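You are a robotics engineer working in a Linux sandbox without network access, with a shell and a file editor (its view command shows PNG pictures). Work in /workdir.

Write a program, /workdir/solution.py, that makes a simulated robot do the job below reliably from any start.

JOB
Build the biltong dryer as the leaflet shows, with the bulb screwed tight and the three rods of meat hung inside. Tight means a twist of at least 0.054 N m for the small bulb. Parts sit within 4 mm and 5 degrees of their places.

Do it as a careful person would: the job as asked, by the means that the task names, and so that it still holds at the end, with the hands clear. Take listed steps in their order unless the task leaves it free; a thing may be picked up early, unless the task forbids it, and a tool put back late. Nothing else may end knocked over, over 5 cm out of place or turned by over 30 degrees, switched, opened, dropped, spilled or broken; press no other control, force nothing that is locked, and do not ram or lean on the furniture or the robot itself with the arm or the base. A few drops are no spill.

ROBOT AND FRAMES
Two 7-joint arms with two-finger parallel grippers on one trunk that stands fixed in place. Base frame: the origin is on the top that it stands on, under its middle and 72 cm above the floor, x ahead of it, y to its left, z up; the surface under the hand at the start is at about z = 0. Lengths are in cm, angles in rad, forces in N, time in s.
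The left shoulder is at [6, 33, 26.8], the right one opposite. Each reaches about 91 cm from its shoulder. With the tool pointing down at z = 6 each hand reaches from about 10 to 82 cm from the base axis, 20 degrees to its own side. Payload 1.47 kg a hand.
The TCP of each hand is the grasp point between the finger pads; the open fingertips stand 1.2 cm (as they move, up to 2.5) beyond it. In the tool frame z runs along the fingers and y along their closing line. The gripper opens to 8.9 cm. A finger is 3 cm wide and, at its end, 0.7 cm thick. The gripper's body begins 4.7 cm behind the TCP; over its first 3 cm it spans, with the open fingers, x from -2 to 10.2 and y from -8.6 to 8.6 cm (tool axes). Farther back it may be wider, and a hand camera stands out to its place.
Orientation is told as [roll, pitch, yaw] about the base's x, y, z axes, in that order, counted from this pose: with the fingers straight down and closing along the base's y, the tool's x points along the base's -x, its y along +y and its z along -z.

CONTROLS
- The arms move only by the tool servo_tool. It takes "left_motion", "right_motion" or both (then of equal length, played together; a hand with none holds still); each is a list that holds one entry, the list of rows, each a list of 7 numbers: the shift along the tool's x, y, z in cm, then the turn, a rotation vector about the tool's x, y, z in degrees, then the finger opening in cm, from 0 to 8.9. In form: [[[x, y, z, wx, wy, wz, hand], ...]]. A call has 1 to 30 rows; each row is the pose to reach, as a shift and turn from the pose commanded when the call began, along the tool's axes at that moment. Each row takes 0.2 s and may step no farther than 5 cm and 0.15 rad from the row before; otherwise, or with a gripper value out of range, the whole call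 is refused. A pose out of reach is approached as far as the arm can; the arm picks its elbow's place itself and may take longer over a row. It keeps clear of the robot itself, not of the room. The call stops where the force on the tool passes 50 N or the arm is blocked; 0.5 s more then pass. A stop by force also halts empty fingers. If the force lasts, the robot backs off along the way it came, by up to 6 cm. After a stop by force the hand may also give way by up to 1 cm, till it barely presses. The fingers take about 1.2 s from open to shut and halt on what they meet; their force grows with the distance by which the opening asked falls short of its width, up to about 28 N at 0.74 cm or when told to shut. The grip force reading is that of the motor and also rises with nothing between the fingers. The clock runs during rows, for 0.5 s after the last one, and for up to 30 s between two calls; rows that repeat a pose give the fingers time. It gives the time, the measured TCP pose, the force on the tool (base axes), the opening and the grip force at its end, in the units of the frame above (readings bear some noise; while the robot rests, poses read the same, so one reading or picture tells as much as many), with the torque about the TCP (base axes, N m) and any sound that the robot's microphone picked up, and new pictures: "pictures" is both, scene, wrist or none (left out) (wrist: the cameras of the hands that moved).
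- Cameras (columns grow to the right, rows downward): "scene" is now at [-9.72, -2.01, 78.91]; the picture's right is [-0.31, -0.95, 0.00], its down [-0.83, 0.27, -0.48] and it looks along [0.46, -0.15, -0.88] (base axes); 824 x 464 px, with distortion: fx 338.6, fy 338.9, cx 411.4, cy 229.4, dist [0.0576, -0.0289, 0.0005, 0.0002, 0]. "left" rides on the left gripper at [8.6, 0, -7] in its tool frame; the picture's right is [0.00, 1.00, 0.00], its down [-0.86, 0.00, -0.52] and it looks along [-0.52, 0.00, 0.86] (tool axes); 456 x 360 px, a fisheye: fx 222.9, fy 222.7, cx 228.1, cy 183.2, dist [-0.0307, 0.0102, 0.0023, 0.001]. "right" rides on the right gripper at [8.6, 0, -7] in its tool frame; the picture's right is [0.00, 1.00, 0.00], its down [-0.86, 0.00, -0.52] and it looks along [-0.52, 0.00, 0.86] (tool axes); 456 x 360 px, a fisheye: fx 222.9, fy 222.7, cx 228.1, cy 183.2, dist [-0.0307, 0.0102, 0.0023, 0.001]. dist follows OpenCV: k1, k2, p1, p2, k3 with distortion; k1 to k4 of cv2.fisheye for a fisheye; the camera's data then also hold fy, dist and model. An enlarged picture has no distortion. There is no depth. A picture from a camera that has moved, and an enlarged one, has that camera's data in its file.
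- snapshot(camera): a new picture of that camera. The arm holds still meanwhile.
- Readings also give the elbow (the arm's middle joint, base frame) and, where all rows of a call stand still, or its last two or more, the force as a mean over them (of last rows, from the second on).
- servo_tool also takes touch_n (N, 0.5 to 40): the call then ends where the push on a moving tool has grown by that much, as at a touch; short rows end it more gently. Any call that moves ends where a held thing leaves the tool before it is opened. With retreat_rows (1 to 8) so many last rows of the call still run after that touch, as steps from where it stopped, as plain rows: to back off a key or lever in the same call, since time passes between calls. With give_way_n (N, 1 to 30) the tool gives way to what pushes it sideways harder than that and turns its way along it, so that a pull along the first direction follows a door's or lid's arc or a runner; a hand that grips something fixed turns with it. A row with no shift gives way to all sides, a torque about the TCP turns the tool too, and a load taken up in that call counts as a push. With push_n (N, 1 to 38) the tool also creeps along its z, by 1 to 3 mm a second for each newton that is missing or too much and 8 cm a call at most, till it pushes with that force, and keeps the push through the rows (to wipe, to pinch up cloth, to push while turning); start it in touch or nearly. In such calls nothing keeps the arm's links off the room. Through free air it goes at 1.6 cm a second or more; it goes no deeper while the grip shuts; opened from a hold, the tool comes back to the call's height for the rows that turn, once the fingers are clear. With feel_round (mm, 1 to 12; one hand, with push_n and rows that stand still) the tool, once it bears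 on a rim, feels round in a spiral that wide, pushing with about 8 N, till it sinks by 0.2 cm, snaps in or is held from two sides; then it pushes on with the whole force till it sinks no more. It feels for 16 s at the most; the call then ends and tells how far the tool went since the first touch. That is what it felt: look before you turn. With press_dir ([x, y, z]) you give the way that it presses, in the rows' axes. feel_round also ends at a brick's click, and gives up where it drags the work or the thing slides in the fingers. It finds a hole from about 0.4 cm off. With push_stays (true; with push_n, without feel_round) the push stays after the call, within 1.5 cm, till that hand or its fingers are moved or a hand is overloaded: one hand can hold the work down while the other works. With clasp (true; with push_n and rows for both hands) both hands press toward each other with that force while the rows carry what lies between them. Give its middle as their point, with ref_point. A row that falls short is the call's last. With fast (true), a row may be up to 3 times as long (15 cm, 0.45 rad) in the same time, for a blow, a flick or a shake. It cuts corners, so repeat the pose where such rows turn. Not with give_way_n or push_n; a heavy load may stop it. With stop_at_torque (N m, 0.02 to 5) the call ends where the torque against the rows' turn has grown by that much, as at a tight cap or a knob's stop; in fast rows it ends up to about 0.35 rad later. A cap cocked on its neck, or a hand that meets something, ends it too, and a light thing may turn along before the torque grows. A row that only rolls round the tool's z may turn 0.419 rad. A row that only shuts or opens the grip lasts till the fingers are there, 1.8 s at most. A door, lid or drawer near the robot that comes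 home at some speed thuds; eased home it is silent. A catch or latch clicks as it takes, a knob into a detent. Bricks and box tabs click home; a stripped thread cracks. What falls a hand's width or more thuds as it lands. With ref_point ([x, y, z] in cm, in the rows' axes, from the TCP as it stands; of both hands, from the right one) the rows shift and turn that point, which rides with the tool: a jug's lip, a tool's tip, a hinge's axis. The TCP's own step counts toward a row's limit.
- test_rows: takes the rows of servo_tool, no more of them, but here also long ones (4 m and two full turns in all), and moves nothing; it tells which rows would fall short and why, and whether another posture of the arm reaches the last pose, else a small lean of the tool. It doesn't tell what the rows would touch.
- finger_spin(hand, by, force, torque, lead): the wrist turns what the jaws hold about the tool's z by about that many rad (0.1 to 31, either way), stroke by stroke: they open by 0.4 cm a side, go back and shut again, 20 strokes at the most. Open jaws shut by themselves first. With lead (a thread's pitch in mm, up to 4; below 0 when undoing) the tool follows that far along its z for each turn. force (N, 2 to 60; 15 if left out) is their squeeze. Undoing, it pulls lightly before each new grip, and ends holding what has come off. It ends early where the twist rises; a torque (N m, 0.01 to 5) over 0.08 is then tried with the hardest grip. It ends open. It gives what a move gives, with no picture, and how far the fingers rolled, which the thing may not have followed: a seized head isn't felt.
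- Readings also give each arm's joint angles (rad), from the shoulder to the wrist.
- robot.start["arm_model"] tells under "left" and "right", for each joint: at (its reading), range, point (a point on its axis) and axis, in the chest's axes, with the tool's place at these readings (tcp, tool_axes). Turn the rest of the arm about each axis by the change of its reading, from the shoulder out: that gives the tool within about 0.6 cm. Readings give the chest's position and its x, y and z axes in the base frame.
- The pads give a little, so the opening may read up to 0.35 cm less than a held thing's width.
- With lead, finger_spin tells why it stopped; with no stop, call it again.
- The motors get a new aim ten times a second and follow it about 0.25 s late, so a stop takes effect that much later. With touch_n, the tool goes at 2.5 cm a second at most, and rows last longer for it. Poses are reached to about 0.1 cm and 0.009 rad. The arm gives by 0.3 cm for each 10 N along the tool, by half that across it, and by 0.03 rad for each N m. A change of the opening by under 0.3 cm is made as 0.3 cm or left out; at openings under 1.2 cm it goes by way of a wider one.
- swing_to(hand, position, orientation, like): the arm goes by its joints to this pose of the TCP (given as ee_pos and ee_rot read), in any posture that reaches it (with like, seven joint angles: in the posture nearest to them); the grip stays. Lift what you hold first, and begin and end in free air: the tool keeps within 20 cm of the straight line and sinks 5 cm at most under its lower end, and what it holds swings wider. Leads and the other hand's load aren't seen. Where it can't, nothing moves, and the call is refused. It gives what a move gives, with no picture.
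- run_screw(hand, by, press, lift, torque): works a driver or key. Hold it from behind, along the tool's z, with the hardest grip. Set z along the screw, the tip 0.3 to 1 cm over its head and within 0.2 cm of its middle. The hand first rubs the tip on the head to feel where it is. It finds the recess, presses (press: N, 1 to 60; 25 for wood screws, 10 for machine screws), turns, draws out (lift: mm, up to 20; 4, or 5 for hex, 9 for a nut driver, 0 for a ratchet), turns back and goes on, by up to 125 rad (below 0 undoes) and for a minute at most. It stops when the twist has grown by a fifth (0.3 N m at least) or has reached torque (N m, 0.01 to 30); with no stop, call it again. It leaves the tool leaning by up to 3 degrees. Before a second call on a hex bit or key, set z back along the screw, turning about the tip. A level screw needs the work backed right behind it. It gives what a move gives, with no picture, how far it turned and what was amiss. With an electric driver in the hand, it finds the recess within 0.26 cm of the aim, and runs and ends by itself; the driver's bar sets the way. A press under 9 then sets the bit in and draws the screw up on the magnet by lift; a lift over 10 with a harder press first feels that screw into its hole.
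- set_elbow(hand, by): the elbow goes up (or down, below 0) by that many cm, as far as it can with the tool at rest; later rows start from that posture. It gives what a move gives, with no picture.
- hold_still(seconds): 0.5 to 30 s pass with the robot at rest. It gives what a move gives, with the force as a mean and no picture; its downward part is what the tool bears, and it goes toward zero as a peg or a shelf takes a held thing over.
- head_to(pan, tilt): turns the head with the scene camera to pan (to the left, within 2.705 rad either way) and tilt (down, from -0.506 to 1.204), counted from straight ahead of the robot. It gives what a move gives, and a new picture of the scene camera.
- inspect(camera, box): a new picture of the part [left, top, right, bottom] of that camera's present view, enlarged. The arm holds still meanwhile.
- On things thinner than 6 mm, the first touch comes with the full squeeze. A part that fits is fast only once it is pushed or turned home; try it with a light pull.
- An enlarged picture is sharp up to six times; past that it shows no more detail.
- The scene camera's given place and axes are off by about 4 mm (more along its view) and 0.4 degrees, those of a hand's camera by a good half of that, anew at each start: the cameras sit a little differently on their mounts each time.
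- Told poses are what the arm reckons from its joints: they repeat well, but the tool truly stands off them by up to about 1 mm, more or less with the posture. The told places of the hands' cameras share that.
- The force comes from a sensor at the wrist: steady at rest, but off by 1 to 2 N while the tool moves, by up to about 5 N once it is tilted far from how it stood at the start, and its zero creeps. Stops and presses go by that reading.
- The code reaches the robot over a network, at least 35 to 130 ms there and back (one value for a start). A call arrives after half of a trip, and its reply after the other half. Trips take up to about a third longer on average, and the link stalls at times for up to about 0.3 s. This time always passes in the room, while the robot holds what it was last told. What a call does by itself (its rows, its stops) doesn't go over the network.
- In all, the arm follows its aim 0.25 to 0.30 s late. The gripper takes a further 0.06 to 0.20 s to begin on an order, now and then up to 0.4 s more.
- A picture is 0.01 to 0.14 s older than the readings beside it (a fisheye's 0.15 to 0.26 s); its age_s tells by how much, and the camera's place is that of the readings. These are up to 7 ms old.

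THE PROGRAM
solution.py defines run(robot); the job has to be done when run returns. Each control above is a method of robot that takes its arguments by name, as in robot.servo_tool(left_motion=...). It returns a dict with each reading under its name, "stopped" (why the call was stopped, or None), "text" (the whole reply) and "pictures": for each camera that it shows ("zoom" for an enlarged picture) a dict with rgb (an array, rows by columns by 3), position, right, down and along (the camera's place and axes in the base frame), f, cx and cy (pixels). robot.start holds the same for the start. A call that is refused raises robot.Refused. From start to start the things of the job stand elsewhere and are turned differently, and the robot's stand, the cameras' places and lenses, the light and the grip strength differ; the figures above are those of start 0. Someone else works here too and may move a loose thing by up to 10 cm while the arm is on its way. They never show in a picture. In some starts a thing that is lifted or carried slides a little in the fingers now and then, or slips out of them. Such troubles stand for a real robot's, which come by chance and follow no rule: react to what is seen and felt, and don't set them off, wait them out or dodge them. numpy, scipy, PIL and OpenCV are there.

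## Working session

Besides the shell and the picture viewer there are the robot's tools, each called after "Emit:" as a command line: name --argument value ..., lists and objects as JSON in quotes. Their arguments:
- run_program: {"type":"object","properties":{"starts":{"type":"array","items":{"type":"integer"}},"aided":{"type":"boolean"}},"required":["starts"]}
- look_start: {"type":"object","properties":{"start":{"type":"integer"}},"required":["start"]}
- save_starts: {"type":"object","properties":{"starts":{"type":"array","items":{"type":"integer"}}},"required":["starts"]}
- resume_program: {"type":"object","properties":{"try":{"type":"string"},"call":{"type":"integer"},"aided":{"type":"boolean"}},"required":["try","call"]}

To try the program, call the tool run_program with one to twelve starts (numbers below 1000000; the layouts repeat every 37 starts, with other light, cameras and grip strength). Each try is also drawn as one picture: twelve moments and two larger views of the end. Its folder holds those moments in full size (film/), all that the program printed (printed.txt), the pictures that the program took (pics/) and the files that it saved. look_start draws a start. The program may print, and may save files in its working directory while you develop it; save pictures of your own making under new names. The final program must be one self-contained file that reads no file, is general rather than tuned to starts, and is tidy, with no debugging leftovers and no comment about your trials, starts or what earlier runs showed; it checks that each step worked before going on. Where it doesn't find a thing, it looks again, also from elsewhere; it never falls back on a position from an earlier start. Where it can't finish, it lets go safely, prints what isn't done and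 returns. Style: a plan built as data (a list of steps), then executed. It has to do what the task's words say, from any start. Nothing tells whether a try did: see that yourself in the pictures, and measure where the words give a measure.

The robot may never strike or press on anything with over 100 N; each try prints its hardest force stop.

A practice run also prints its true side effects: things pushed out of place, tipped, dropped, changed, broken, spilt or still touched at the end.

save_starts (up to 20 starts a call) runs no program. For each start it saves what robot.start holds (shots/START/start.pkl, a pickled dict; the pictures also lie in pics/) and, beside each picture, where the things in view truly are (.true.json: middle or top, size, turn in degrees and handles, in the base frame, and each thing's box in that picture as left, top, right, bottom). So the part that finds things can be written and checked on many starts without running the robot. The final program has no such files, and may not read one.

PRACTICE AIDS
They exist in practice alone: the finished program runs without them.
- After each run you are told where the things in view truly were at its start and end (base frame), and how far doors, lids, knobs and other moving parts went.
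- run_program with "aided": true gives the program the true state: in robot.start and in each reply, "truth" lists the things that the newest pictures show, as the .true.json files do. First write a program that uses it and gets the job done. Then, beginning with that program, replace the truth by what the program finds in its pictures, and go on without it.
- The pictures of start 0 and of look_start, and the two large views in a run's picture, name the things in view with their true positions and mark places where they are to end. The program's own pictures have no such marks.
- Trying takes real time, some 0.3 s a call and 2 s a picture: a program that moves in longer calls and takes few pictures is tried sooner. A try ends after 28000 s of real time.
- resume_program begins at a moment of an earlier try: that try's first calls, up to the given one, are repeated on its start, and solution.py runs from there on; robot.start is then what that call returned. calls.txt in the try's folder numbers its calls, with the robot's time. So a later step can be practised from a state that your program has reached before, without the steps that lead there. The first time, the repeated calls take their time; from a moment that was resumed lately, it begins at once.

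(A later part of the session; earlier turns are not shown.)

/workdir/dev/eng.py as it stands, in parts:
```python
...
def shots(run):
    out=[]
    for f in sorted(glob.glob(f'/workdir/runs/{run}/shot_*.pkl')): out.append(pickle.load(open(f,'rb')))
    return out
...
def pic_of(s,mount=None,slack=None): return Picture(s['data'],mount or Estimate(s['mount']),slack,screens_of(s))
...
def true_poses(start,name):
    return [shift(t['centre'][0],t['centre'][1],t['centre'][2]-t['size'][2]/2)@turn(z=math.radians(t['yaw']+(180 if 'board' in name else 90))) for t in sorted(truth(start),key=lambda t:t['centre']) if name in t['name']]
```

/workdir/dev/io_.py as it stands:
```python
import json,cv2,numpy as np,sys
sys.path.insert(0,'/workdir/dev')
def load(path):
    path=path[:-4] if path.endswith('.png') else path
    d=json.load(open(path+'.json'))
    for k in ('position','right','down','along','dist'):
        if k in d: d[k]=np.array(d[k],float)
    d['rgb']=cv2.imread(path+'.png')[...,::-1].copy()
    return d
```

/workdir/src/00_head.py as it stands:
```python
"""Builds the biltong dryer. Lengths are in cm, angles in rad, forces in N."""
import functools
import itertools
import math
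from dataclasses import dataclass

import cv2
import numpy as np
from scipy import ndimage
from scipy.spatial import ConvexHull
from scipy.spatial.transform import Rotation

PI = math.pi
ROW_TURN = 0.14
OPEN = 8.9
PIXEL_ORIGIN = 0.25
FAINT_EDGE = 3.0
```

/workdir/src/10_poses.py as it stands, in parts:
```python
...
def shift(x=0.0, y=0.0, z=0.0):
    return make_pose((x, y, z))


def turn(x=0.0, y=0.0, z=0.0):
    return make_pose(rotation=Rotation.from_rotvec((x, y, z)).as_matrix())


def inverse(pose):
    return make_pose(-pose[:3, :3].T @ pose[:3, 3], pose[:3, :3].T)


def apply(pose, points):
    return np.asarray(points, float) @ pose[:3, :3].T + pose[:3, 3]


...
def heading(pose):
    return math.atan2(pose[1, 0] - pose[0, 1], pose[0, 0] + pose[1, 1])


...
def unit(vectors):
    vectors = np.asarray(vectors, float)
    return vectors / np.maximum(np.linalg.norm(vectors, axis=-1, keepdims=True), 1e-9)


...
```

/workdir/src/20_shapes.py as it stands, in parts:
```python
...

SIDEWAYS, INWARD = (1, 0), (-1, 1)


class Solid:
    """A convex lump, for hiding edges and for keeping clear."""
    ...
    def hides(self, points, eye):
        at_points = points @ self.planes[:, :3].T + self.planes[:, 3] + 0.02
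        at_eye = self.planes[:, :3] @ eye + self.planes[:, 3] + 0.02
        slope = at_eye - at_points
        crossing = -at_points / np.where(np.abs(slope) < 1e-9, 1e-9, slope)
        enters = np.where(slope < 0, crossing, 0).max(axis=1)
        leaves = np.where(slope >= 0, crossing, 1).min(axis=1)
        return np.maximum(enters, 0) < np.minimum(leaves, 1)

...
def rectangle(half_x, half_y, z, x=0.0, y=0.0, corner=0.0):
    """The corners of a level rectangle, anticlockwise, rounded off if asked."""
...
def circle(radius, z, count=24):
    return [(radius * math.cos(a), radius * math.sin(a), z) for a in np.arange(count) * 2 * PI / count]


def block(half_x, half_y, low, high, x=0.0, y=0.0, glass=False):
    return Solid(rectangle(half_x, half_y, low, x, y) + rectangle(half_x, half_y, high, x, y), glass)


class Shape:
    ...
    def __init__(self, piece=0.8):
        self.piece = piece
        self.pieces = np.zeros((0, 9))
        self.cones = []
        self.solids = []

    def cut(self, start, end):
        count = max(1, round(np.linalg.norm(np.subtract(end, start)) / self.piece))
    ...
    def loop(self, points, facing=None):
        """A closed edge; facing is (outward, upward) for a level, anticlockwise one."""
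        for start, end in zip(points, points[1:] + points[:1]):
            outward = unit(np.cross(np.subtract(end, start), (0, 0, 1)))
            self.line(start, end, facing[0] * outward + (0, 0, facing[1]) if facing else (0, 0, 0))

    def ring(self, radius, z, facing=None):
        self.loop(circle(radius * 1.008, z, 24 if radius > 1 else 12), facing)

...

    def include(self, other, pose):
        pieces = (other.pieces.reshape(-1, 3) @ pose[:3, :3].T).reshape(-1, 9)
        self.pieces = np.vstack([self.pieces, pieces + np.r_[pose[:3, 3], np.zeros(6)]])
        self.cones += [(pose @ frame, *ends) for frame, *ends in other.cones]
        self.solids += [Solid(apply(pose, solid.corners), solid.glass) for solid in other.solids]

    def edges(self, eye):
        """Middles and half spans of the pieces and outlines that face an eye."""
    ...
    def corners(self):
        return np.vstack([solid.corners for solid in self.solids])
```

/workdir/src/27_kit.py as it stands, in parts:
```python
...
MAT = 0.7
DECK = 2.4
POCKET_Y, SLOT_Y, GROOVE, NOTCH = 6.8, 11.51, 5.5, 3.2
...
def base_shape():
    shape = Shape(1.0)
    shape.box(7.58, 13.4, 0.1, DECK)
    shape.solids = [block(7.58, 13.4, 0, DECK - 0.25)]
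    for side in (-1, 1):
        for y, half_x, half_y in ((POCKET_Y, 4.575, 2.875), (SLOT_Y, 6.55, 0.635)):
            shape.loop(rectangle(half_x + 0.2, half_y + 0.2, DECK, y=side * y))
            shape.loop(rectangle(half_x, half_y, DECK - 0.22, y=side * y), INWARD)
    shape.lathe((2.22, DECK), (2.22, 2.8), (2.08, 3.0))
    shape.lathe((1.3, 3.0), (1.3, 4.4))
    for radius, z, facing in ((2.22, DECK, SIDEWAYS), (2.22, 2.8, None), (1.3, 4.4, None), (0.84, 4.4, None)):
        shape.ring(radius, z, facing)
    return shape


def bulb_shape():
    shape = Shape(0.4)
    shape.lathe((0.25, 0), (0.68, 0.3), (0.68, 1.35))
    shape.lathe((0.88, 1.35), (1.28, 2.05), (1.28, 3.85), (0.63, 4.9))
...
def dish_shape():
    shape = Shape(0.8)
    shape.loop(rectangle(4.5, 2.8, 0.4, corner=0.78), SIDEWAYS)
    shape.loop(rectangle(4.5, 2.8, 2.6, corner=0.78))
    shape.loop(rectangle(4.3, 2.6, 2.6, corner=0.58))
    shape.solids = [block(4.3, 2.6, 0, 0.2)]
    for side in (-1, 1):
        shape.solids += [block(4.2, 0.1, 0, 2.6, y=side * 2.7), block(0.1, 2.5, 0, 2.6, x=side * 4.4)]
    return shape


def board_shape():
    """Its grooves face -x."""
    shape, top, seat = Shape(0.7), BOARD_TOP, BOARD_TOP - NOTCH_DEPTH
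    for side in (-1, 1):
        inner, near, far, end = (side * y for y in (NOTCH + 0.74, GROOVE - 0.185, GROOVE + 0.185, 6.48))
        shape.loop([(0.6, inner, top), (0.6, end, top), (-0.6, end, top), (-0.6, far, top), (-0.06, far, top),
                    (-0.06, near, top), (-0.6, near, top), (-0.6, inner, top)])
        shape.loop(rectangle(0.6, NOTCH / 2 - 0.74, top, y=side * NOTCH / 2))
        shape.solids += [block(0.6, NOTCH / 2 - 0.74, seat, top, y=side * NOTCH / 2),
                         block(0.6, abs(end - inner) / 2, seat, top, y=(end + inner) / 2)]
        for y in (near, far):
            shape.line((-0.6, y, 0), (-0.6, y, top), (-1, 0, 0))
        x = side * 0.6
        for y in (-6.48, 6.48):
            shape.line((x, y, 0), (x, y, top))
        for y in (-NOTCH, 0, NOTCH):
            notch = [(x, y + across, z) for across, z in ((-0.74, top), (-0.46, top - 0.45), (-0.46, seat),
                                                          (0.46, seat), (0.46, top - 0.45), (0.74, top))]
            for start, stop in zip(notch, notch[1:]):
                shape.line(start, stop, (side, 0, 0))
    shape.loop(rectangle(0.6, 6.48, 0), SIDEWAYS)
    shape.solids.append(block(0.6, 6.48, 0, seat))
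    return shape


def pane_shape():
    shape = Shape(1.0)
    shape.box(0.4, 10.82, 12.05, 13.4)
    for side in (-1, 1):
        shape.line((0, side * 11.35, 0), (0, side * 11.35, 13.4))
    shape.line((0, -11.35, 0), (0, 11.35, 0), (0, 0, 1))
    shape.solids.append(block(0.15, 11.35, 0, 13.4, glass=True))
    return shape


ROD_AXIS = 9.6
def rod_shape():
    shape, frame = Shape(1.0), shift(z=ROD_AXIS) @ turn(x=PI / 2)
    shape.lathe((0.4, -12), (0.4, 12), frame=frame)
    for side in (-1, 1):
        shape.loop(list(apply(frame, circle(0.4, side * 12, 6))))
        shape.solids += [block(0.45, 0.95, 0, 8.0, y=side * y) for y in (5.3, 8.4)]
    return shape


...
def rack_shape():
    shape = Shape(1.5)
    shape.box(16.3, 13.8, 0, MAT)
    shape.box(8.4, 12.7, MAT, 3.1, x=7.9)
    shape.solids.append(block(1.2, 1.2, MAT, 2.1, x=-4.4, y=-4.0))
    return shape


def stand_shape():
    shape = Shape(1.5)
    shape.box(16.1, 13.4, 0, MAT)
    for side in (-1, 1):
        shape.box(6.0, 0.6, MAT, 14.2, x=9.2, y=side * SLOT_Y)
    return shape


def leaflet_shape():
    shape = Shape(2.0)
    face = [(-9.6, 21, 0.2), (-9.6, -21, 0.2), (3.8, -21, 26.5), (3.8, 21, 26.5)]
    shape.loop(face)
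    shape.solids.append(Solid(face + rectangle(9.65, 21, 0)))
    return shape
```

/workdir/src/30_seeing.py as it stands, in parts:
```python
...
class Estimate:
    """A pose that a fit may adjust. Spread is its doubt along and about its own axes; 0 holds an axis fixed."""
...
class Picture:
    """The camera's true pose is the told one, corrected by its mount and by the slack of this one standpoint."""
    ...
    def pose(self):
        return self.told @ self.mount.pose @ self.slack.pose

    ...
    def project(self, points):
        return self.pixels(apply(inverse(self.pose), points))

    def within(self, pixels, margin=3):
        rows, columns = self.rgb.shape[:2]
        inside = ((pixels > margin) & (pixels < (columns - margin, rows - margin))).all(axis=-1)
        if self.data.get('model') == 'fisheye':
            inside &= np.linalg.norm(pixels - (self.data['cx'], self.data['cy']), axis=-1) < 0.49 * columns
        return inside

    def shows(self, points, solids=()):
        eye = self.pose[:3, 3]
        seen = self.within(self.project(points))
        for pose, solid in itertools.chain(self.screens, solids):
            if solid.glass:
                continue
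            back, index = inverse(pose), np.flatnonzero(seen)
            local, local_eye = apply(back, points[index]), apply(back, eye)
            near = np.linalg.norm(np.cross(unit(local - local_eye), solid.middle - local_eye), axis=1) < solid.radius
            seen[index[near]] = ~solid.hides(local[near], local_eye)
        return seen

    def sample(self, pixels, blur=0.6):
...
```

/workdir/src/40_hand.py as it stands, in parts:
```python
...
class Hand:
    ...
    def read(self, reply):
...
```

View /workdir/pics/a.png

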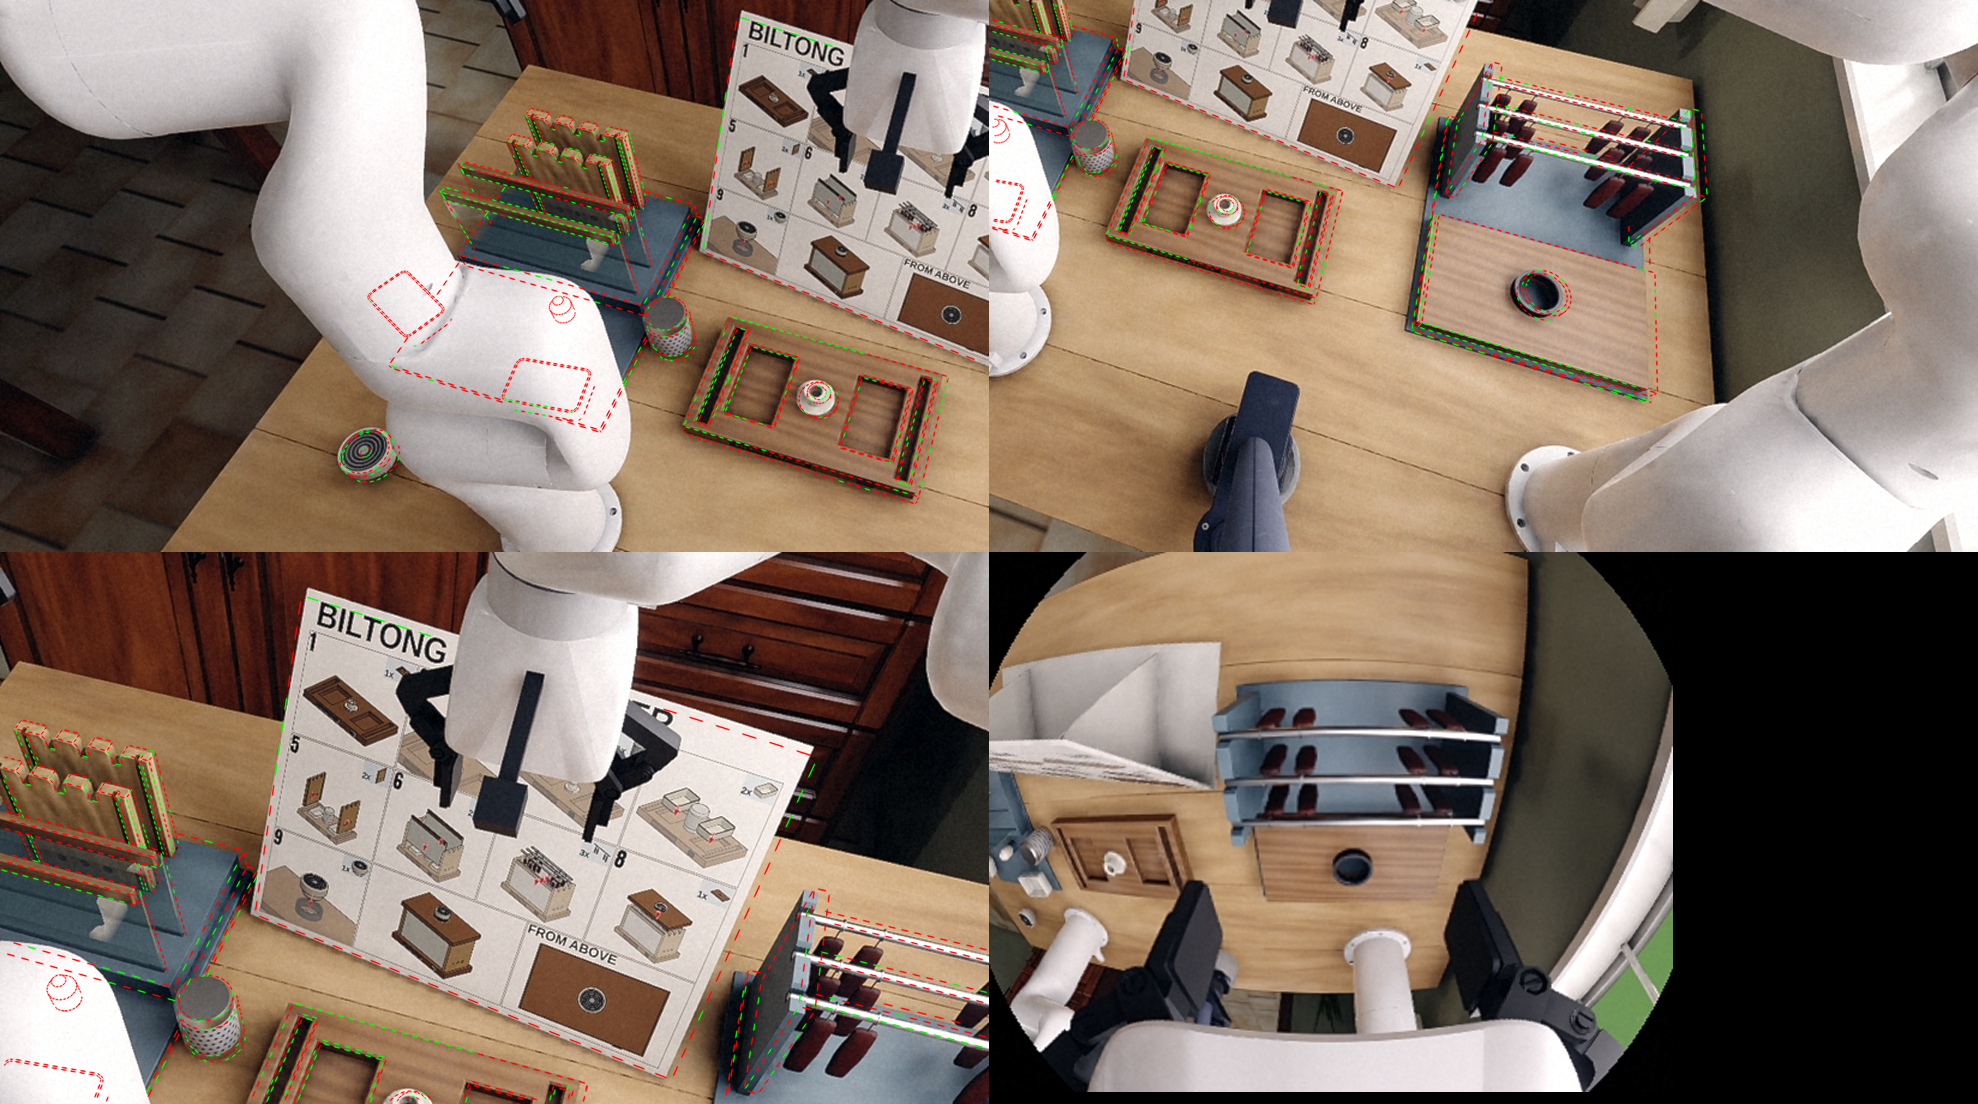

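```bash
cd /workdir && python3 - <<'E'
s=open('/workdir/src/30_seeing.py').read()
old=s[s.index("        for pose, solid in itertools.chain(self.screens, solids):"):s.index("        return seen\n")]
s=s.replace(old,'''        for pose, solid in itertools.chain(self.screens, solids):
            index, middle = np.flatnonzero(seen), apply(pose, solid.middle) - eye
            near = index[(rays[index] @ middle) ** 2 > middle @ middle - solid.radius ** 2]
            if len(near) and not solid.glass:
                back = inverse(pose)
                seen[near] = ~solid.hides(apply(back, points[near]), apply(back, eye))
''').replace('''        seen = self.within(self.project(points))
''','''        seen, rays = self.within(self.project(points)), unit(points - eye)
''')
s+='''

def edge_field(pictures, xs, ys, z):
    """The edges that the pictures show on the level z, as complex numbers: strength and twice the direction."""
    points = np.stack(np.broadcast_arrays(xs[:, None], ys[None, :], z), axis=-1)
    total, views = 0.0, 0.5
    for picture in pictures:
        rays = picture.pose[:3, 3] - points
        seen = picture.shows(points.reshape(-1, 3)).reshape(rays.shape[:2]) & (unit(rays)[..., 2] > 0.55)
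        if seen.any():
            per_cell = picture.data['f'] * (xs[1] - xs[0]) / np.median(np.linalg.norm(rays[seen], axis=1))
            colour = picture.sample(picture.project(points), max(0.6, 0.4 * per_cell))
            along_x, along_y = np.gradient(colour, axis=(0, 1))
            change = ((along_y - 1j * along_x) ** 2).sum(axis=2) * (160 / (colour.mean(axis=2) + 60)) ** 2
            total, views = total + seen * change / (np.abs(change) + CLEAR_EDGE ** 2), views + seen
    return (np.zeros(points.shape[:2]) + total / views).astype(np.complex64)


def search(shape, pictures, area, floor, turns, count):
    """Likely poses of a shape standing on the floor within the area, from its upper edges. It repeats so many turns."""
    pieces = shape.pieces[(np.abs(shape.pieces[:, 5]) < 1e-6) & ~shape.pieces[:, 6:].any(axis=1)]
    places, directions = pieces[:, 0] + 1j * pieces[:, 1], unit(pieces[:, 3:5]) @ (1, 1j)
    radius, levels = np.abs(places).max(), (2 * pieces[:, 2]).round() / 2
    cell = 0.3 if radius < 8 else 0.5
    rim = math.ceil(radius / cell)
    xs, ys = (np.arange(low - rim * cell, high + rim * cell, cell) for low, high in area)
    fields = {level: edge_field(pictures, xs, ys, floor + pieces[levels == level, 2].mean()) for level in set(levels)}
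    rows, columns = len(xs) - 2 * rim, len(ys) - 2 * rim
    best, best_yaw = np.full((rows, columns), -np.inf), np.zeros((rows, columns))
    for yaw in np.arange(0, 2 * PI / turns, 1.5 * cell / radius) if turns else [0.0]:
        spin, score = np.exp(1j * yaw), 0.0
        weights = np.conj((directions * spin) ** 2).astype(np.complex64)
        for level, place, weight in zip(levels, places * spin / cell, weights):
            row, column = rim + round(place.real), rim + round(place.imag)
            score = score + fields[level][row:row + rows, column:column + columns] * weight
        best_yaw[score.real > best] = yaw
        best = np.maximum(best, score.real)
    peaks = np.argwhere((best == ndimage.maximum_filter(best, 7)) & (best > 0))
    peaks = sorted(peaks, key=lambda peak: -best[tuple(peak)])[:count]
    return [(best[i, j] / len(pieces), shift(xs[rim + i], ys[rim + j], floor) @ turn(z=best_yaw[i, j])) for i, j in peaks]
'''
open('/workdir/src/30_seeing.py','w').write(s)
s=open('/workdir/src/20_shapes.py').read()
s=s.replace("        return np.maximum(enters, 0) < np.minimum(leaves, 1)","        return (np.maximum(enters, 0) < np.minimum(leaves, 1)) & (at_eye.max() > 0)")
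open('/workdir/src/20_shapes.py','w').write(s)
E
echo "CLEAR_EDGE = 14.0" >> src/00_head.py
cat > dev/t4.py <<'E'
exec(open('/workdir/dev/eng.py').read())
import time
def loaded_rack():
    s=rack_shape()
    for x in(1,5.2): s.include(pane_shape(),shift(x,0,MAT))
    for x in(9.6,14.2): s.include(board_shape(),shift(x,0,MAT))
    return s
def loaded_stand():
    s=stand_shape()
    for x in(5,9.2,13.4): s.include(rod_shape(),shift(x,0,3.6))
    return s
for st in (18,2,30):
    S=shots('013_start%d'%st);P=[pic_of(s) for s in S if s['tag'].startswith('survey')]
    import pickle; s0=Picture(pickle.load(open(f'/workdir/shots/{st}/start.pkl','rb'))['pictures']['scene'],Estimate(np.eye(4)))
    print('start',st)
    for n,f,fl,tu,ps in (('dryer base',base_shape,0,2,[s0]),('guard',guard_shape,.35,0,P),('dish',dish_shape,.35,2,P),('lid',lid_shape,.6,2,P),('fan',fan_shape,.35,0,P),('rack',loaded_rack,0,1,P),('rod of',loaded_stand,0,1,P),('leaflet',leaflet_shape,0,1,P+[s0])):
        t=time.time();c=search(f(),ps,((0,72),(-75,75)),fl,tu,4)
        print(n,'%.1fs'%(time.time()-t),[tuple(p[:2,3].round(1).tolist()) for p in true_poses(st,n)],'|',['%.2f (%.1f %.1f %.0f)'%(s,*p[:2,3],math.degrees(heading(p))) for s,p in c])
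E
python3 dev/t4.py
```

```text
start 18
dryer base 0.8s [(27.5, 11.4)] | ['0.40 (27.5 12.0 3)', '0.21 (28.0 -25.5 0)', '0.20 (51.0 -3.0 79)', '0.18 (43.0 -33.0 179)']
guard 0.6s [(30.9, 30.8)] | ['0.51 (9.3 57.9 0)', '0.35 (31.2 30.6 0)', '0.34 (31.5 6.6 0)', '0.34 (31.8 -27.0 0)']
dish 1.1s [(19.6, 41.3), (24.5, 62.9)] | ['0.47 (28.5 3.6 0)', '0.40 (19.8 41.7 99)', '0.37 (28.5 18.9 0)', '0.37 (43.5 -39.6 93)']
lid 1.1s [(28.2, -27.4)] | ['0.46 (28.0 -27.5 0)', '0.36 (28.0 11.5 0)', '0.25 (38.5 -33.0 0)', '0.25 (61.0 -34.5 0)']
fan 0.6s [(6.3, 56.3)] | ['0.56 (6.6 56.4 0)', '0.53 (28.5 -27.3 0)', '0.26 (27.9 11.4 0)', '0.23 (49.8 -37.8 0)']
rack 3.4s [(33.5, 48.0)] | ['0.36 (33.5 48.0 0)', '0.23 (33.5 45.0 -2)', '0.21 (38.0 48.0 0)', '0.20 (40.0 48.0 179)']
rod of 2.2s [(41.4, -27.3), (45.6, -27.3), (49.8, -27.2)] | ['0.30 (33.5 -31.5 90)', '0.24 (36.5 -27.5 2)', '0.24 (18.5 9.5 4)', '0.24 (20.0 12.5 -3)']
leaflet 1.0s [(51.4, 10.4)] | ['0.38 (52.5 10.5 -7)', '0.37 (34.5 -36.0 89)', '0.36 (53.0 14.5 -7)', '0.36 (30.5 -36.0 89)']
start 2
dryer base 0.8s [(26.0, -8.5)] | ['0.40 (26.5 -8.0 0)', '0.21 (29.5 25.0 82)', '0.20 (24.0 27.5 179)', '0.19 (62.0 -54.5 179)']
guard 0.6s [(56.9, 26.6)] | ['0.41 (29.7 -13.2 0)', '0.35 (56.7 26.7 0)', '0.34 (24.9 -42.6 0)', '0.33 (6.9 19.8 0)']
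dish 1.0s [(22.3, 25.5), (25.6, 48.0)] | ['0.49 (25.8 48.0 161)', '0.39 (27.0 -16.5 0)', '0.38 (22.2 25.8 73)', '0.36 (37.8 -61.2 88)']
lid 1.0s [(24.3, -46.0)] | ['0.45 (24.5 -46.0 172)', '0.36 (26.5 -8.0 178)', '0.24 (4.5 22.0 88)', '0.22 (25.5 27.0 0)']
fan 0.6s [(4.4, 21.6)] | ['0.54 (4.5 21.6 0)', '0.52 (24.6 -46.2 0)', '0.28 (26.4 -8.7 0)', '0.25 (44.4 -59.4 0)']
rack 3.4s [(33.5, 28.0)] | ['0.40 (33.5 28.0 0)', '0.24 (33.5 31.0 0)', '0.22 (29.0 28.0 0)', '0.20 (37.5 28.0 0)']
rod of 2.2s [(37.4, -47.9), (41.6, -48.4), (45.7, -49.0)] | ['0.25 (18.5 -10.0 4)', '0.23 (45.5 35.5 -89)', '0.22 (57.5 35.5 -91)', '0.22 (57.5 -52.5 88)']
leaflet 1.0s [(48.5, -8.5)] | ['0.32 (29.5 12.0 -180)', '0.32 (24.0 7.5 -180)', '0.32 (24.0 5.5 -180)', '0.32 (37.5 -45.5 -100)']
start 30
dryer base 0.9s [(31.0, -3.5)] | ['0.49 (32.0 -3.5 0)', '0.18 (30.0 43.5 176)', '0.18 (35.0 31.5 85)', '0.17 (35.5 48.5 91)']
guard 0.5s [(32.4, 24.0)] | ['0.37 (34.5 -7.8 0)', '0.35 (33.3 -46.5 0)', '0.34 (29.7 -43.5 0)', '0.34 (25.2 25.8 0)']
dish 0.9s [(27.2, 37.3), (29.8, 49.9)] | ['0.38 (31.8 -11.1 0)', '0.34 (51.3 -54.3 88)', '0.32 (29.4 48.6 176)', '0.32 (30.9 54.6 0)']
lid 0.8s [(29.3, -47.3)] | ['0.47 (29.0 -47.5 120)', '0.32 (31.5 -3.0 0)', '0.32 (32.0 -5.0 0)', '0.24 (47.0 -49.5 178)']
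fan 0.5s [(24.8, 28.5)] | ['0.48 (29.1 -47.1 0)', '0.41 (24.6 28.2 0)', '0.25 (31.5 -4.2 0)', '0.23 (32.1 25.5 0)']
rack 3.5s [(38.3, 34.6)] | ['0.27 (39.0 34.0 -4)', '0.17 (47.0 34.5 179)', '0.17 (43.5 34.0 -2)', '0.16 (53.5 -42.0 179)']
rod of 1.8s [(48.1, -41.9), (52.3, -42.0), (56.5, -42.1)] | ['0.27 (23.0 -3.5 -1)', '0.24 (62.5 -47.0 88)', '0.24 (41.0 -44.0 90)', '0.23 (43.0 -42.0 0)']
leaflet 0.9s [(53.9, -3.4)] | ['0.33 (45.0 -54.5 89)', '0.32 (47.0 -54.5 89)', '0.32 (42.0 -54.5 89)', '0.32 (49.0 -54.5 89)']
```

```bash
cd /workdir && cat > dev/t5.py <<'E'
exec(open('/workdir/dev/eng.py').read())
res={}
for st in range(37):
    S=pickle.load(open(f'/workdir/shots/{st}/start.pkl','rb'))
    for cam in('scene','left','right'):
        p=Picture(S['pictures'][cam],Estimate(np.eye(4)))
        def samp(name,pose,pts):
            P=apply(pose,pts);px=p.project(P)
            if not p.within(px).all() or (cam!='scene' and px[:,1].max()>215): return
            c=np.median(p.sample(px[:,None,:])[:,0],axis=0); res.setdefault(name,[]).append([(c[2]-c[0])/(c[2]+c[0]+10),c.mean(),(2*c[1]-c[0]-c[2])/(c.sum()+10)])
        b=true_poses(st,'dryer base')[0]
        samp('table',b,[(-12,0,0),(10,5,0),(10,-5,0)]);samp('base',b,[(5,0,2.4),(-5,0,2.4),(-6,6,2.4)])
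        for q in true_poses(st,'rack'): samp('rackblock',q,[(7.5,-11,3.1),(12,-10,3.1),(3,-12,3.1)]);samp('rackmat',q,[(-3,-9,.7),(-3,9,.7),(-3,0,.7)])
        for q in true_poses(st,'rod of')[1:2]: samp('standmat',q,[(-2,0,-2.9),(0,1,-2.9),(2,-1,-2.9)])
        for q in true_poses(st,'guard'): samp('guard',q,[(0,0,6.6),(1,0,6.6),(0,1,6.6)])
        for q in true_poses(st,'dish'): samp('dish',q,[(0,0,2),(1,0,2),(-1,0,2)])
        for q in true_poses(st,'fan'): samp('fan',q,[(1,1,3),(1.5,0,3),(-1,0,3)])
        for q in true_poses(st,'lid'): samp('lid',q,[(0,6,1.6),(5,0,1.6),(0,-6,1.6)])
        for q in true_poses(st,'leaflet'): samp('leaflet',q,[(-9.6+.5*z,y,z) for z in(2,5,9,12) for y in(-15,-7,0,7,15)])
for k,v in res.items():
    v=np.array(v);print(k,len(v),'cool',np.percentile(v[:,0],[0,5,25,50,75,95,100]).round(2),'bright',np.percentile(v[:,1],[0,5,50,95]).round(),'green',np.percentile(v[:,2],[5,50,95]).round(2))
E
python3 dev/t5.py
```

```text
table 64 cool [-0.28 -0.26 -0.22 -0.19 -0.16 -0.12 -0.08] bright [116. 132. 160. 212.] green [0.   0.01 0.03]
base 94 cool [-0.3  -0.27 -0.22 -0.2  -0.12 -0.07 -0.01] bright [ 86. 109. 137. 194.] green [-0.03 -0.01  0.  ]
rackblock 107 cool [-0.1   0.02  0.11  0.15  0.18  0.22  0.26] bright [ 51.  76. 112. 141.] green [-0.01  0.02  0.08]
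rackmat 92 cool [-0.05  0.01  0.11  0.15  0.2   0.24  0.25] bright [ 42.  57.  99. 145.] green [-0.01  0.01  0.04]
standmat 88 cool [-0.29 -0.2   0.04  0.07  0.1   0.12  0.14] bright [ 37.  44. 114. 181.] green [-0.24  0.    0.03]
guard 81 cool [-0.32 -0.14 -0.02  0.01  0.02  0.05  0.22] bright [ 20.  62. 116. 240.] green [-0.02 -0.    0.03]
dish 134 cool [-0.1  -0.06 -0.03 -0.02 -0.01  0.01  0.05] bright [100. 134. 174. 232.] green [-0.01  0.    0.02]
fan 58 cool [-0.04 -0.01  0.04  0.06  0.09  0.11  0.16] bright [ 35.  42.  64. 121.] green [-0.04 -0.02 -0.  ]
lid 49 cool [-0.21 -0.18 -0.15 -0.13 -0.11 -0.07  0.02] bright [118. 135. 163. 186.] green [-0.03 -0.01  0.  ]
leaflet 91 cool [-0.16 -0.09 -0.06 -0.04 -0.02  0.    0.05] bright [ 89. 136. 174. 220.] green [-0.01  0.    0.02]
```

```bash
cd /workdir && python3 - <<'E'
def sub(f,a,b,n=1):
    s=open(f).read(); assert a in s,(f,a); open(f,'w').write(s.replace(a,b) if n==0 else s.replace(a,b,n))
f='/workdir/src/20_shapes.py'
sub(f,"SIDEWAYS, INWARD = (1, 0), (-1, 1)\n","SIDEWAYS, INWARD = (1, 0), (-1, 1)\nWOOD, GREY, BLUE = (-0.5, -0.06), (-0.1, 0.06), (0.0, 0.4)\n")
sub(f,"        self.solids = []\n","        self.solids = []\n        self.patches = []\n")
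sub(f,"    def include(self, other, pose):",'''    def paint(self, tint, points):
        """Points of the upper side whose colour lies in that range from warm to cool."""
        self.patches += [(tint, point) for point in points]

    def include(self, other, pose):''')
sub(f,"        self.solids += [Solid(apply(pose","        self.patches += [(tint, apply(pose, point)) for tint, point in other.patches]\n        self.solids += [Solid(apply(pose")
f='/workdir/src/27_kit.py'
sub(f,"        shape.ring(radius, z, facing)\n    return shape\n\n\ndef bulb","        shape.ring(radius, z, facing)\n    shape.paint(WOOD, rectangle(6, 2, DECK))\n    shape.paint(GREY, circle(1.6, DECK + 0.6, 4))\n    return shape\n\n\ndef bulb")
sub(f,"        shape.ring(radius, z, facing)\n    return shape\n\n\ndef guard","        shape.ring(radius, z, facing)\n    shape.paint(GREY, circle(0.7, 4.0, 4))\n    return shape\n\n\ndef guard")
sub(f,"        shape.ring(radius, z, facing)\n    return shape\n\n\ndef dish","        shape.ring(radius, z, facing)\n    shape.paint(GREY, circle(1.5, 6.6, 6))\n    return shape\n\n\ndef dish")
sub(f,"    shape.solids = [block(4.3, 2.6, 0, 0.2)]\n","    shape.paint(GREY, rectangle(3.5, 1.8, 2.6) + rectangle(1.2, 1.8, 2.6))\n    shape.solids = [block(4.3, 2.6, 0, 0.2)]\n")
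sub(f,"    shape.solids.append(block(0.6, 6.48, 0, seat))\n","    shape.solids.append(block(0.6, 6.48, 0, seat))\n    shape.paint(WOOD, [(0, y, top) for y in (-4.8, -1.6, 1.6, 4.8)])\n")
sub(f,"    shape.solids.append(block(0.15, 11.35","    shape.paint(WOOD, [(0, y, 13.4) for y in (-9, -3, 3, 9)])\n    shape.solids.append(block(0.15, 11.35")
sub(f,"y=side * y) for y in (5.3, 8.4)]\n","y=side * y) for y in (5.3, 8.4)]\n    shape.paint(GREY, [(0, y, ROD_AXIS) for y in (-9, -3, 3, 9)])\n")
sub(f,"        shape.ring(radius, z, facing)\n    return shape\n\n\ndef fan","        shape.ring(radius, z, facing)\n    shape.paint(WOOD, rectangle(6, 11, 1.6) + rectangle(5, 4, 1.6))\n    shape.paint((-0.1, 0.4), circle(2.2, 3.2, 8))\n    return shape\n\n\ndef fan")
sub(f,"        shape.ring(radius, z, facing)\n    return shape\n\n\ndef rack","        shape.ring(radius, z, facing)\n    shape.paint((-0.1, 0.15), circle(1.5, 3.0, 6))\n    return shape\n\n\ndef rack")
sub(f,"x=-4.4, y=-4.0))\n","x=-4.4, y=-4.0))\n    shape.paint(BLUE, rectangle(6, 12, MAT, x=-8) + rectangle(2, 6, MAT, x=-8) + rectangle(5, 10, 3.1, x=8))\n")
sub(f,"x=9.2, y=side * SLOT_Y)\n","x=9.2, y=side * SLOT_Y)\n    shape.paint(BLUE, rectangle(2.1, SLOT_Y, 14.2, x=9.2) + rectangle(5, 1.5, MAT, x=9.2) + rectangle(6, 9, MAT, x=-4))\n")
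sub(f,"    shape.loop(face)\n","    shape.loop(face)\n    shape.paint(GREY, [(z / 2 - 9.6, y, z) for z in (2, 13, 24) for y in range(-19, 20, 4)])\n")
f='/workdir/src/30_seeing.py'
s=open(f).read(); s=s[:s.index('def edge_field')]+'''class TopView:
    """The pictures laid on the level z: their colours, and their edges as strength and twice the direction."""

    def __init__(self, pictures, xs, ys, z):
        points = np.stack(np.broadcast_arrays(xs[:, None], ys[None, :], z), axis=-1)
        self.layers, self.views, edges = [], np.full(points.shape[:2], 0.5), 0j
        for picture in pictures:
            rays = picture.pose[:3, 3] - points
            seen = unit(rays)[..., 2] > 0.55
            seen[seen] = picture.shows(points[seen])
            if seen.any():
                per_cell = picture.data['f'] * (xs[1] - xs[0]) / np.median(np.linalg.norm(rays[seen], axis=1))
                colour = picture.sample(picture.project(points), max(0.6, 0.4 * per_cell))
                along_x, along_y = np.gradient(colour, axis=(0, 1))
                change = ((along_y - 1j * along_x) ** 2).sum(axis=2) * (160 / (colour.mean(axis=2) + 60)) ** 2
                edges = edges + seen * change / (np.abs(change) + CLEAR_EDGE ** 2)
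                self.layers.append((seen, (colour[..., 2] - colour[..., 0]) / (colour[..., 2] + colour[..., 0] + 10)))
                self.views += seen
        self.edges = (edges / self.views).astype(np.complex64)

    def tinted(self, tint):
        inside = sum(seen * np.clip(0.5 + np.minimum(cool - tint[0], tint[1] - cool) / 0.06, 0, 1) for seen, cool in self.layers)
        return (inside / self.views).astype(np.float32)


def search(shape, pictures, area, floor, turns, count):
    """Scores and poses at which the shape's upper side fits the pictures best. It repeats so often in a full turn."""
    middles, halves = shape.edges(np.array([0, 0, 1e4]))
    level = np.abs(halves[:, 2]) < 1e-6
    middles, directions = middles[level], unit(halves[level, :2]) @ (1, 1j)
    radius = np.linalg.norm(shape.corners[:, :2], axis=1).max()
    cell = 0.3 if radius < 8 else 0.5
    rim = math.ceil(radius / cell) + 1
    xs, ys = (np.arange(low - rim * cell, high + rim * cell, cell) for low, high in area)
    rows, columns = len(xs) - 2 * rim, len(ys) - 2 * rim
    view = functools.cache(lambda z: TopView(pictures, xs, ys, floor + z))
    tinted = functools.cache(lambda z, tint: view(z).tinted(tint))

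    def under(field, point, spin):
        place = complex(*point[:2]) * spin / cell
        return field[rim + round(place.real):, rim + round(place.imag):][:rows, :columns]

    best, best_yaw = np.zeros((rows, columns)), np.zeros((rows, columns))
    for yaw in np.arange(0, 2 * PI / turns, 1.5 * cell / radius) if turns else [0.0]:
        spin = np.exp(1j * yaw)
        edges = sum(under(view(round(2 * point[2]) / 2).edges, point, spin) * complex(direction * spin).conjugate() ** 2
                    for point, direction in zip(middles, directions)).real / len(middles)
        colours = sum(under(tinted(round(point[2]), tint), point, spin) for tint, point in shape.patches) / len(shape.patches)
        best_yaw[edges * colours > best] = yaw
        best = np.maximum(best, edges * colours)
    peaks = np.argwhere((best == ndimage.maximum_filter(best, 7)) & (best > 0))
    peaks = sorted(peaks, key=lambda peak: -best[tuple(peak)])[:count]
    return [(best[i, j], shift(xs[rim + i], ys[rim + j], floor) @ turn(z=best_yaw[i, j])) for i, j in peaks]
'''
open(f,'w').write(s)
E
python3 dev/t4.py
```

```text
start 18
dryer base 1.3s [(27.5, 11.4)] | ['0.28 (27.5 12.0 0)', '0.09 (44.5 53.5 89)', '0.08 (28.0 -25.5 0)', '0.07 (51.0 -3.0 78)']
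guard 1.2s [(30.9, 30.8)] | ['0.33 (9.3 57.3 0)', '0.29 (31.2 30.9 0)', '0.20 (31.2 6.9 0)', '0.14 (54.3 6.9 0)']
dish 2.0s [(19.6, 41.3), (24.5, 62.9)] | ['0.23 (19.8 41.7 100)', '0.20 (24.9 63.0 65)', '0.15 (43.8 -40.2 90)', '0.14 (49.5 -36.9 85)']
lid 1.5s [(28.2, -27.4)] | ['0.36 (28.0 -27.5 0)', '0.23 (28.0 12.0 0)', '0.18 (38.5 -33.0 0)', '0.16 (7.0 56.5 158)']
fan 1.2s [(6.3, 56.3)] | ['0.40 (6.9 56.4 0)', '0.20 (28.8 -27.0 0)', '0.17 (28.2 11.4 0)', '0.14 (19.8 43.8 0)']
rack 4.8s [(33.5, 48.0)] | ['0.25 (33.5 48.0 0)', '0.14 (38.0 48.0 0)', '0.11 (40.0 48.0 179)', '0.10 (43.5 48.0 -179)']
rod of 2.8s [(41.4, -27.3), (45.6, -27.3), (49.8, -27.2)] | ['0.21 (36.5 -27.5 0)', '0.17 (54.5 -27.5 -179)', '0.10 (50.5 -27.5 -179)', '0.10 (40.5 -27.5 0)']
leaflet 1.4s [(51.4, 10.4)] | ['0.26 (52.5 11.0 -9)', '0.20 (51.5 4.5 -5)', '0.19 (51.5 1.0 -7)', '0.16 (50.5 -3.0 -5)']
start 2
dryer base 1.4s [(26.0, -8.5)] | ['0.27 (26.0 -8.0 179)', '0.08 (45.0 34.0 89)', '0.07 (45.0 29.0 92)', '0.06 (60.5 29.0 33)']
guard 0.7s [(56.9, 26.6)] | ['0.28 (29.4 -12.9 0)', '0.23 (56.7 26.4 0)', '0.19 (27.9 47.4 0)', '0.19 (7.5 24.3 0)']
dish 1.3s [(22.3, 25.5), (25.6, 48.0)] | ['0.39 (25.8 48.0 160)', '0.25 (22.2 25.8 75)', '0.14 (38.4 -61.5 80)', '0.13 (43.5 -63.0 85)']
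lid 1.4s [(24.3, -46.0)] | ['0.34 (24.5 -46.0 169)', '0.26 (26.5 -8.5 0)', '0.19 (4.5 22.0 89)', '0.12 (56.5 26.0 178)']
fan 1.1s [(4.4, 21.6)] | ['0.42 (4.5 21.6 0)', '0.21 (26.4 -8.7 0)', '0.16 (24.9 -45.3 0)', '0.16 (23.7 48.6 0)']
rack 5.0s [(33.5, 28.0)] | ['0.28 (33.5 28.0 0)', '0.15 (38.0 28.0 0)', '0.14 (33.5 31.0 0)', '0.11 (29.0 28.0 0)']
rod of 2.9s [(37.4, -47.9), (41.6, -48.4), (45.7, -49.0)] | ['0.23 (32.5 -47.0 -9)', '0.20 (50.5 -50.0 170)', '0.12 (46.5 -49.5 170)', '0.11 (28.5 -46.5 -9)']
leaflet 1.4s [(48.5, -8.5)] | ['0.16 (48.5 -14.0 178)', '0.15 (48.5 -12.0 178)', '0.15 (48.5 -16.0 178)', '0.14 (50.5 -10.5 -1)']
start 30
dryer base 1.3s [(31.0, -3.5)] | ['0.33 (32.0 -3.5 0)', '0.08 (32.5 -75.0 8)', '0.08 (30.5 57.5 176)', '0.08 (51.0 40.0 87)']
guard 0.6s [(32.4, 24.0)] | ['0.26 (34.5 -7.8 0)', '0.15 (32.1 23.7 0)', '0.13 (63.0 18.0 0)', '0.13 (57.3 -0.0 0)']
dish 1.1s [(27.2, 37.3), (29.8, 49.9)] | ['0.21 (30.9 54.6 0)', '0.20 (29.4 48.6 175)', '0.18 (27.6 36.9 175)', '0.15 (48.9 14.1 90)']
lid 0.9s [(29.3, -47.3)] | ['0.37 (29.0 -47.5 118)', '0.24 (32.0 -4.5 0)', '0.15 (25.5 28.0 178)', '0.12 (57.0 -51.0 0)']
fan 0.6s [(24.8, 28.5)] | ['0.28 (25.5 28.2 0)', '0.22 (29.7 -46.8 0)', '0.19 (31.5 -4.2 0)', '0.14 (32.1 25.5 0)']
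rack 4.1s [(38.3, 34.6)] | ['0.17 (39.0 34.0 -4)', '0.12 (37.0 34.0 0)', '0.10 (43.5 34.0 -2)', '0.08 (47.0 34.0 177)']
rod of 2.7s [(48.1, -41.9), (52.3, -42.0), (56.5, -42.1)] | ['0.25 (43.0 -42.0 -1)', '0.17 (61.5 -42.5 178)', '0.14 (39.0 -42.0 0)', '0.12 (47.0 -42.0 -1)']
leaflet 1.2s [(53.9, -3.4)] | ['0.19 (56.5 -5.0 -3)', '0.18 (40.0 -55.0 89)', '0.18 (42.0 -55.0 89)', '0.18 (44.5 -55.0 89)']
```

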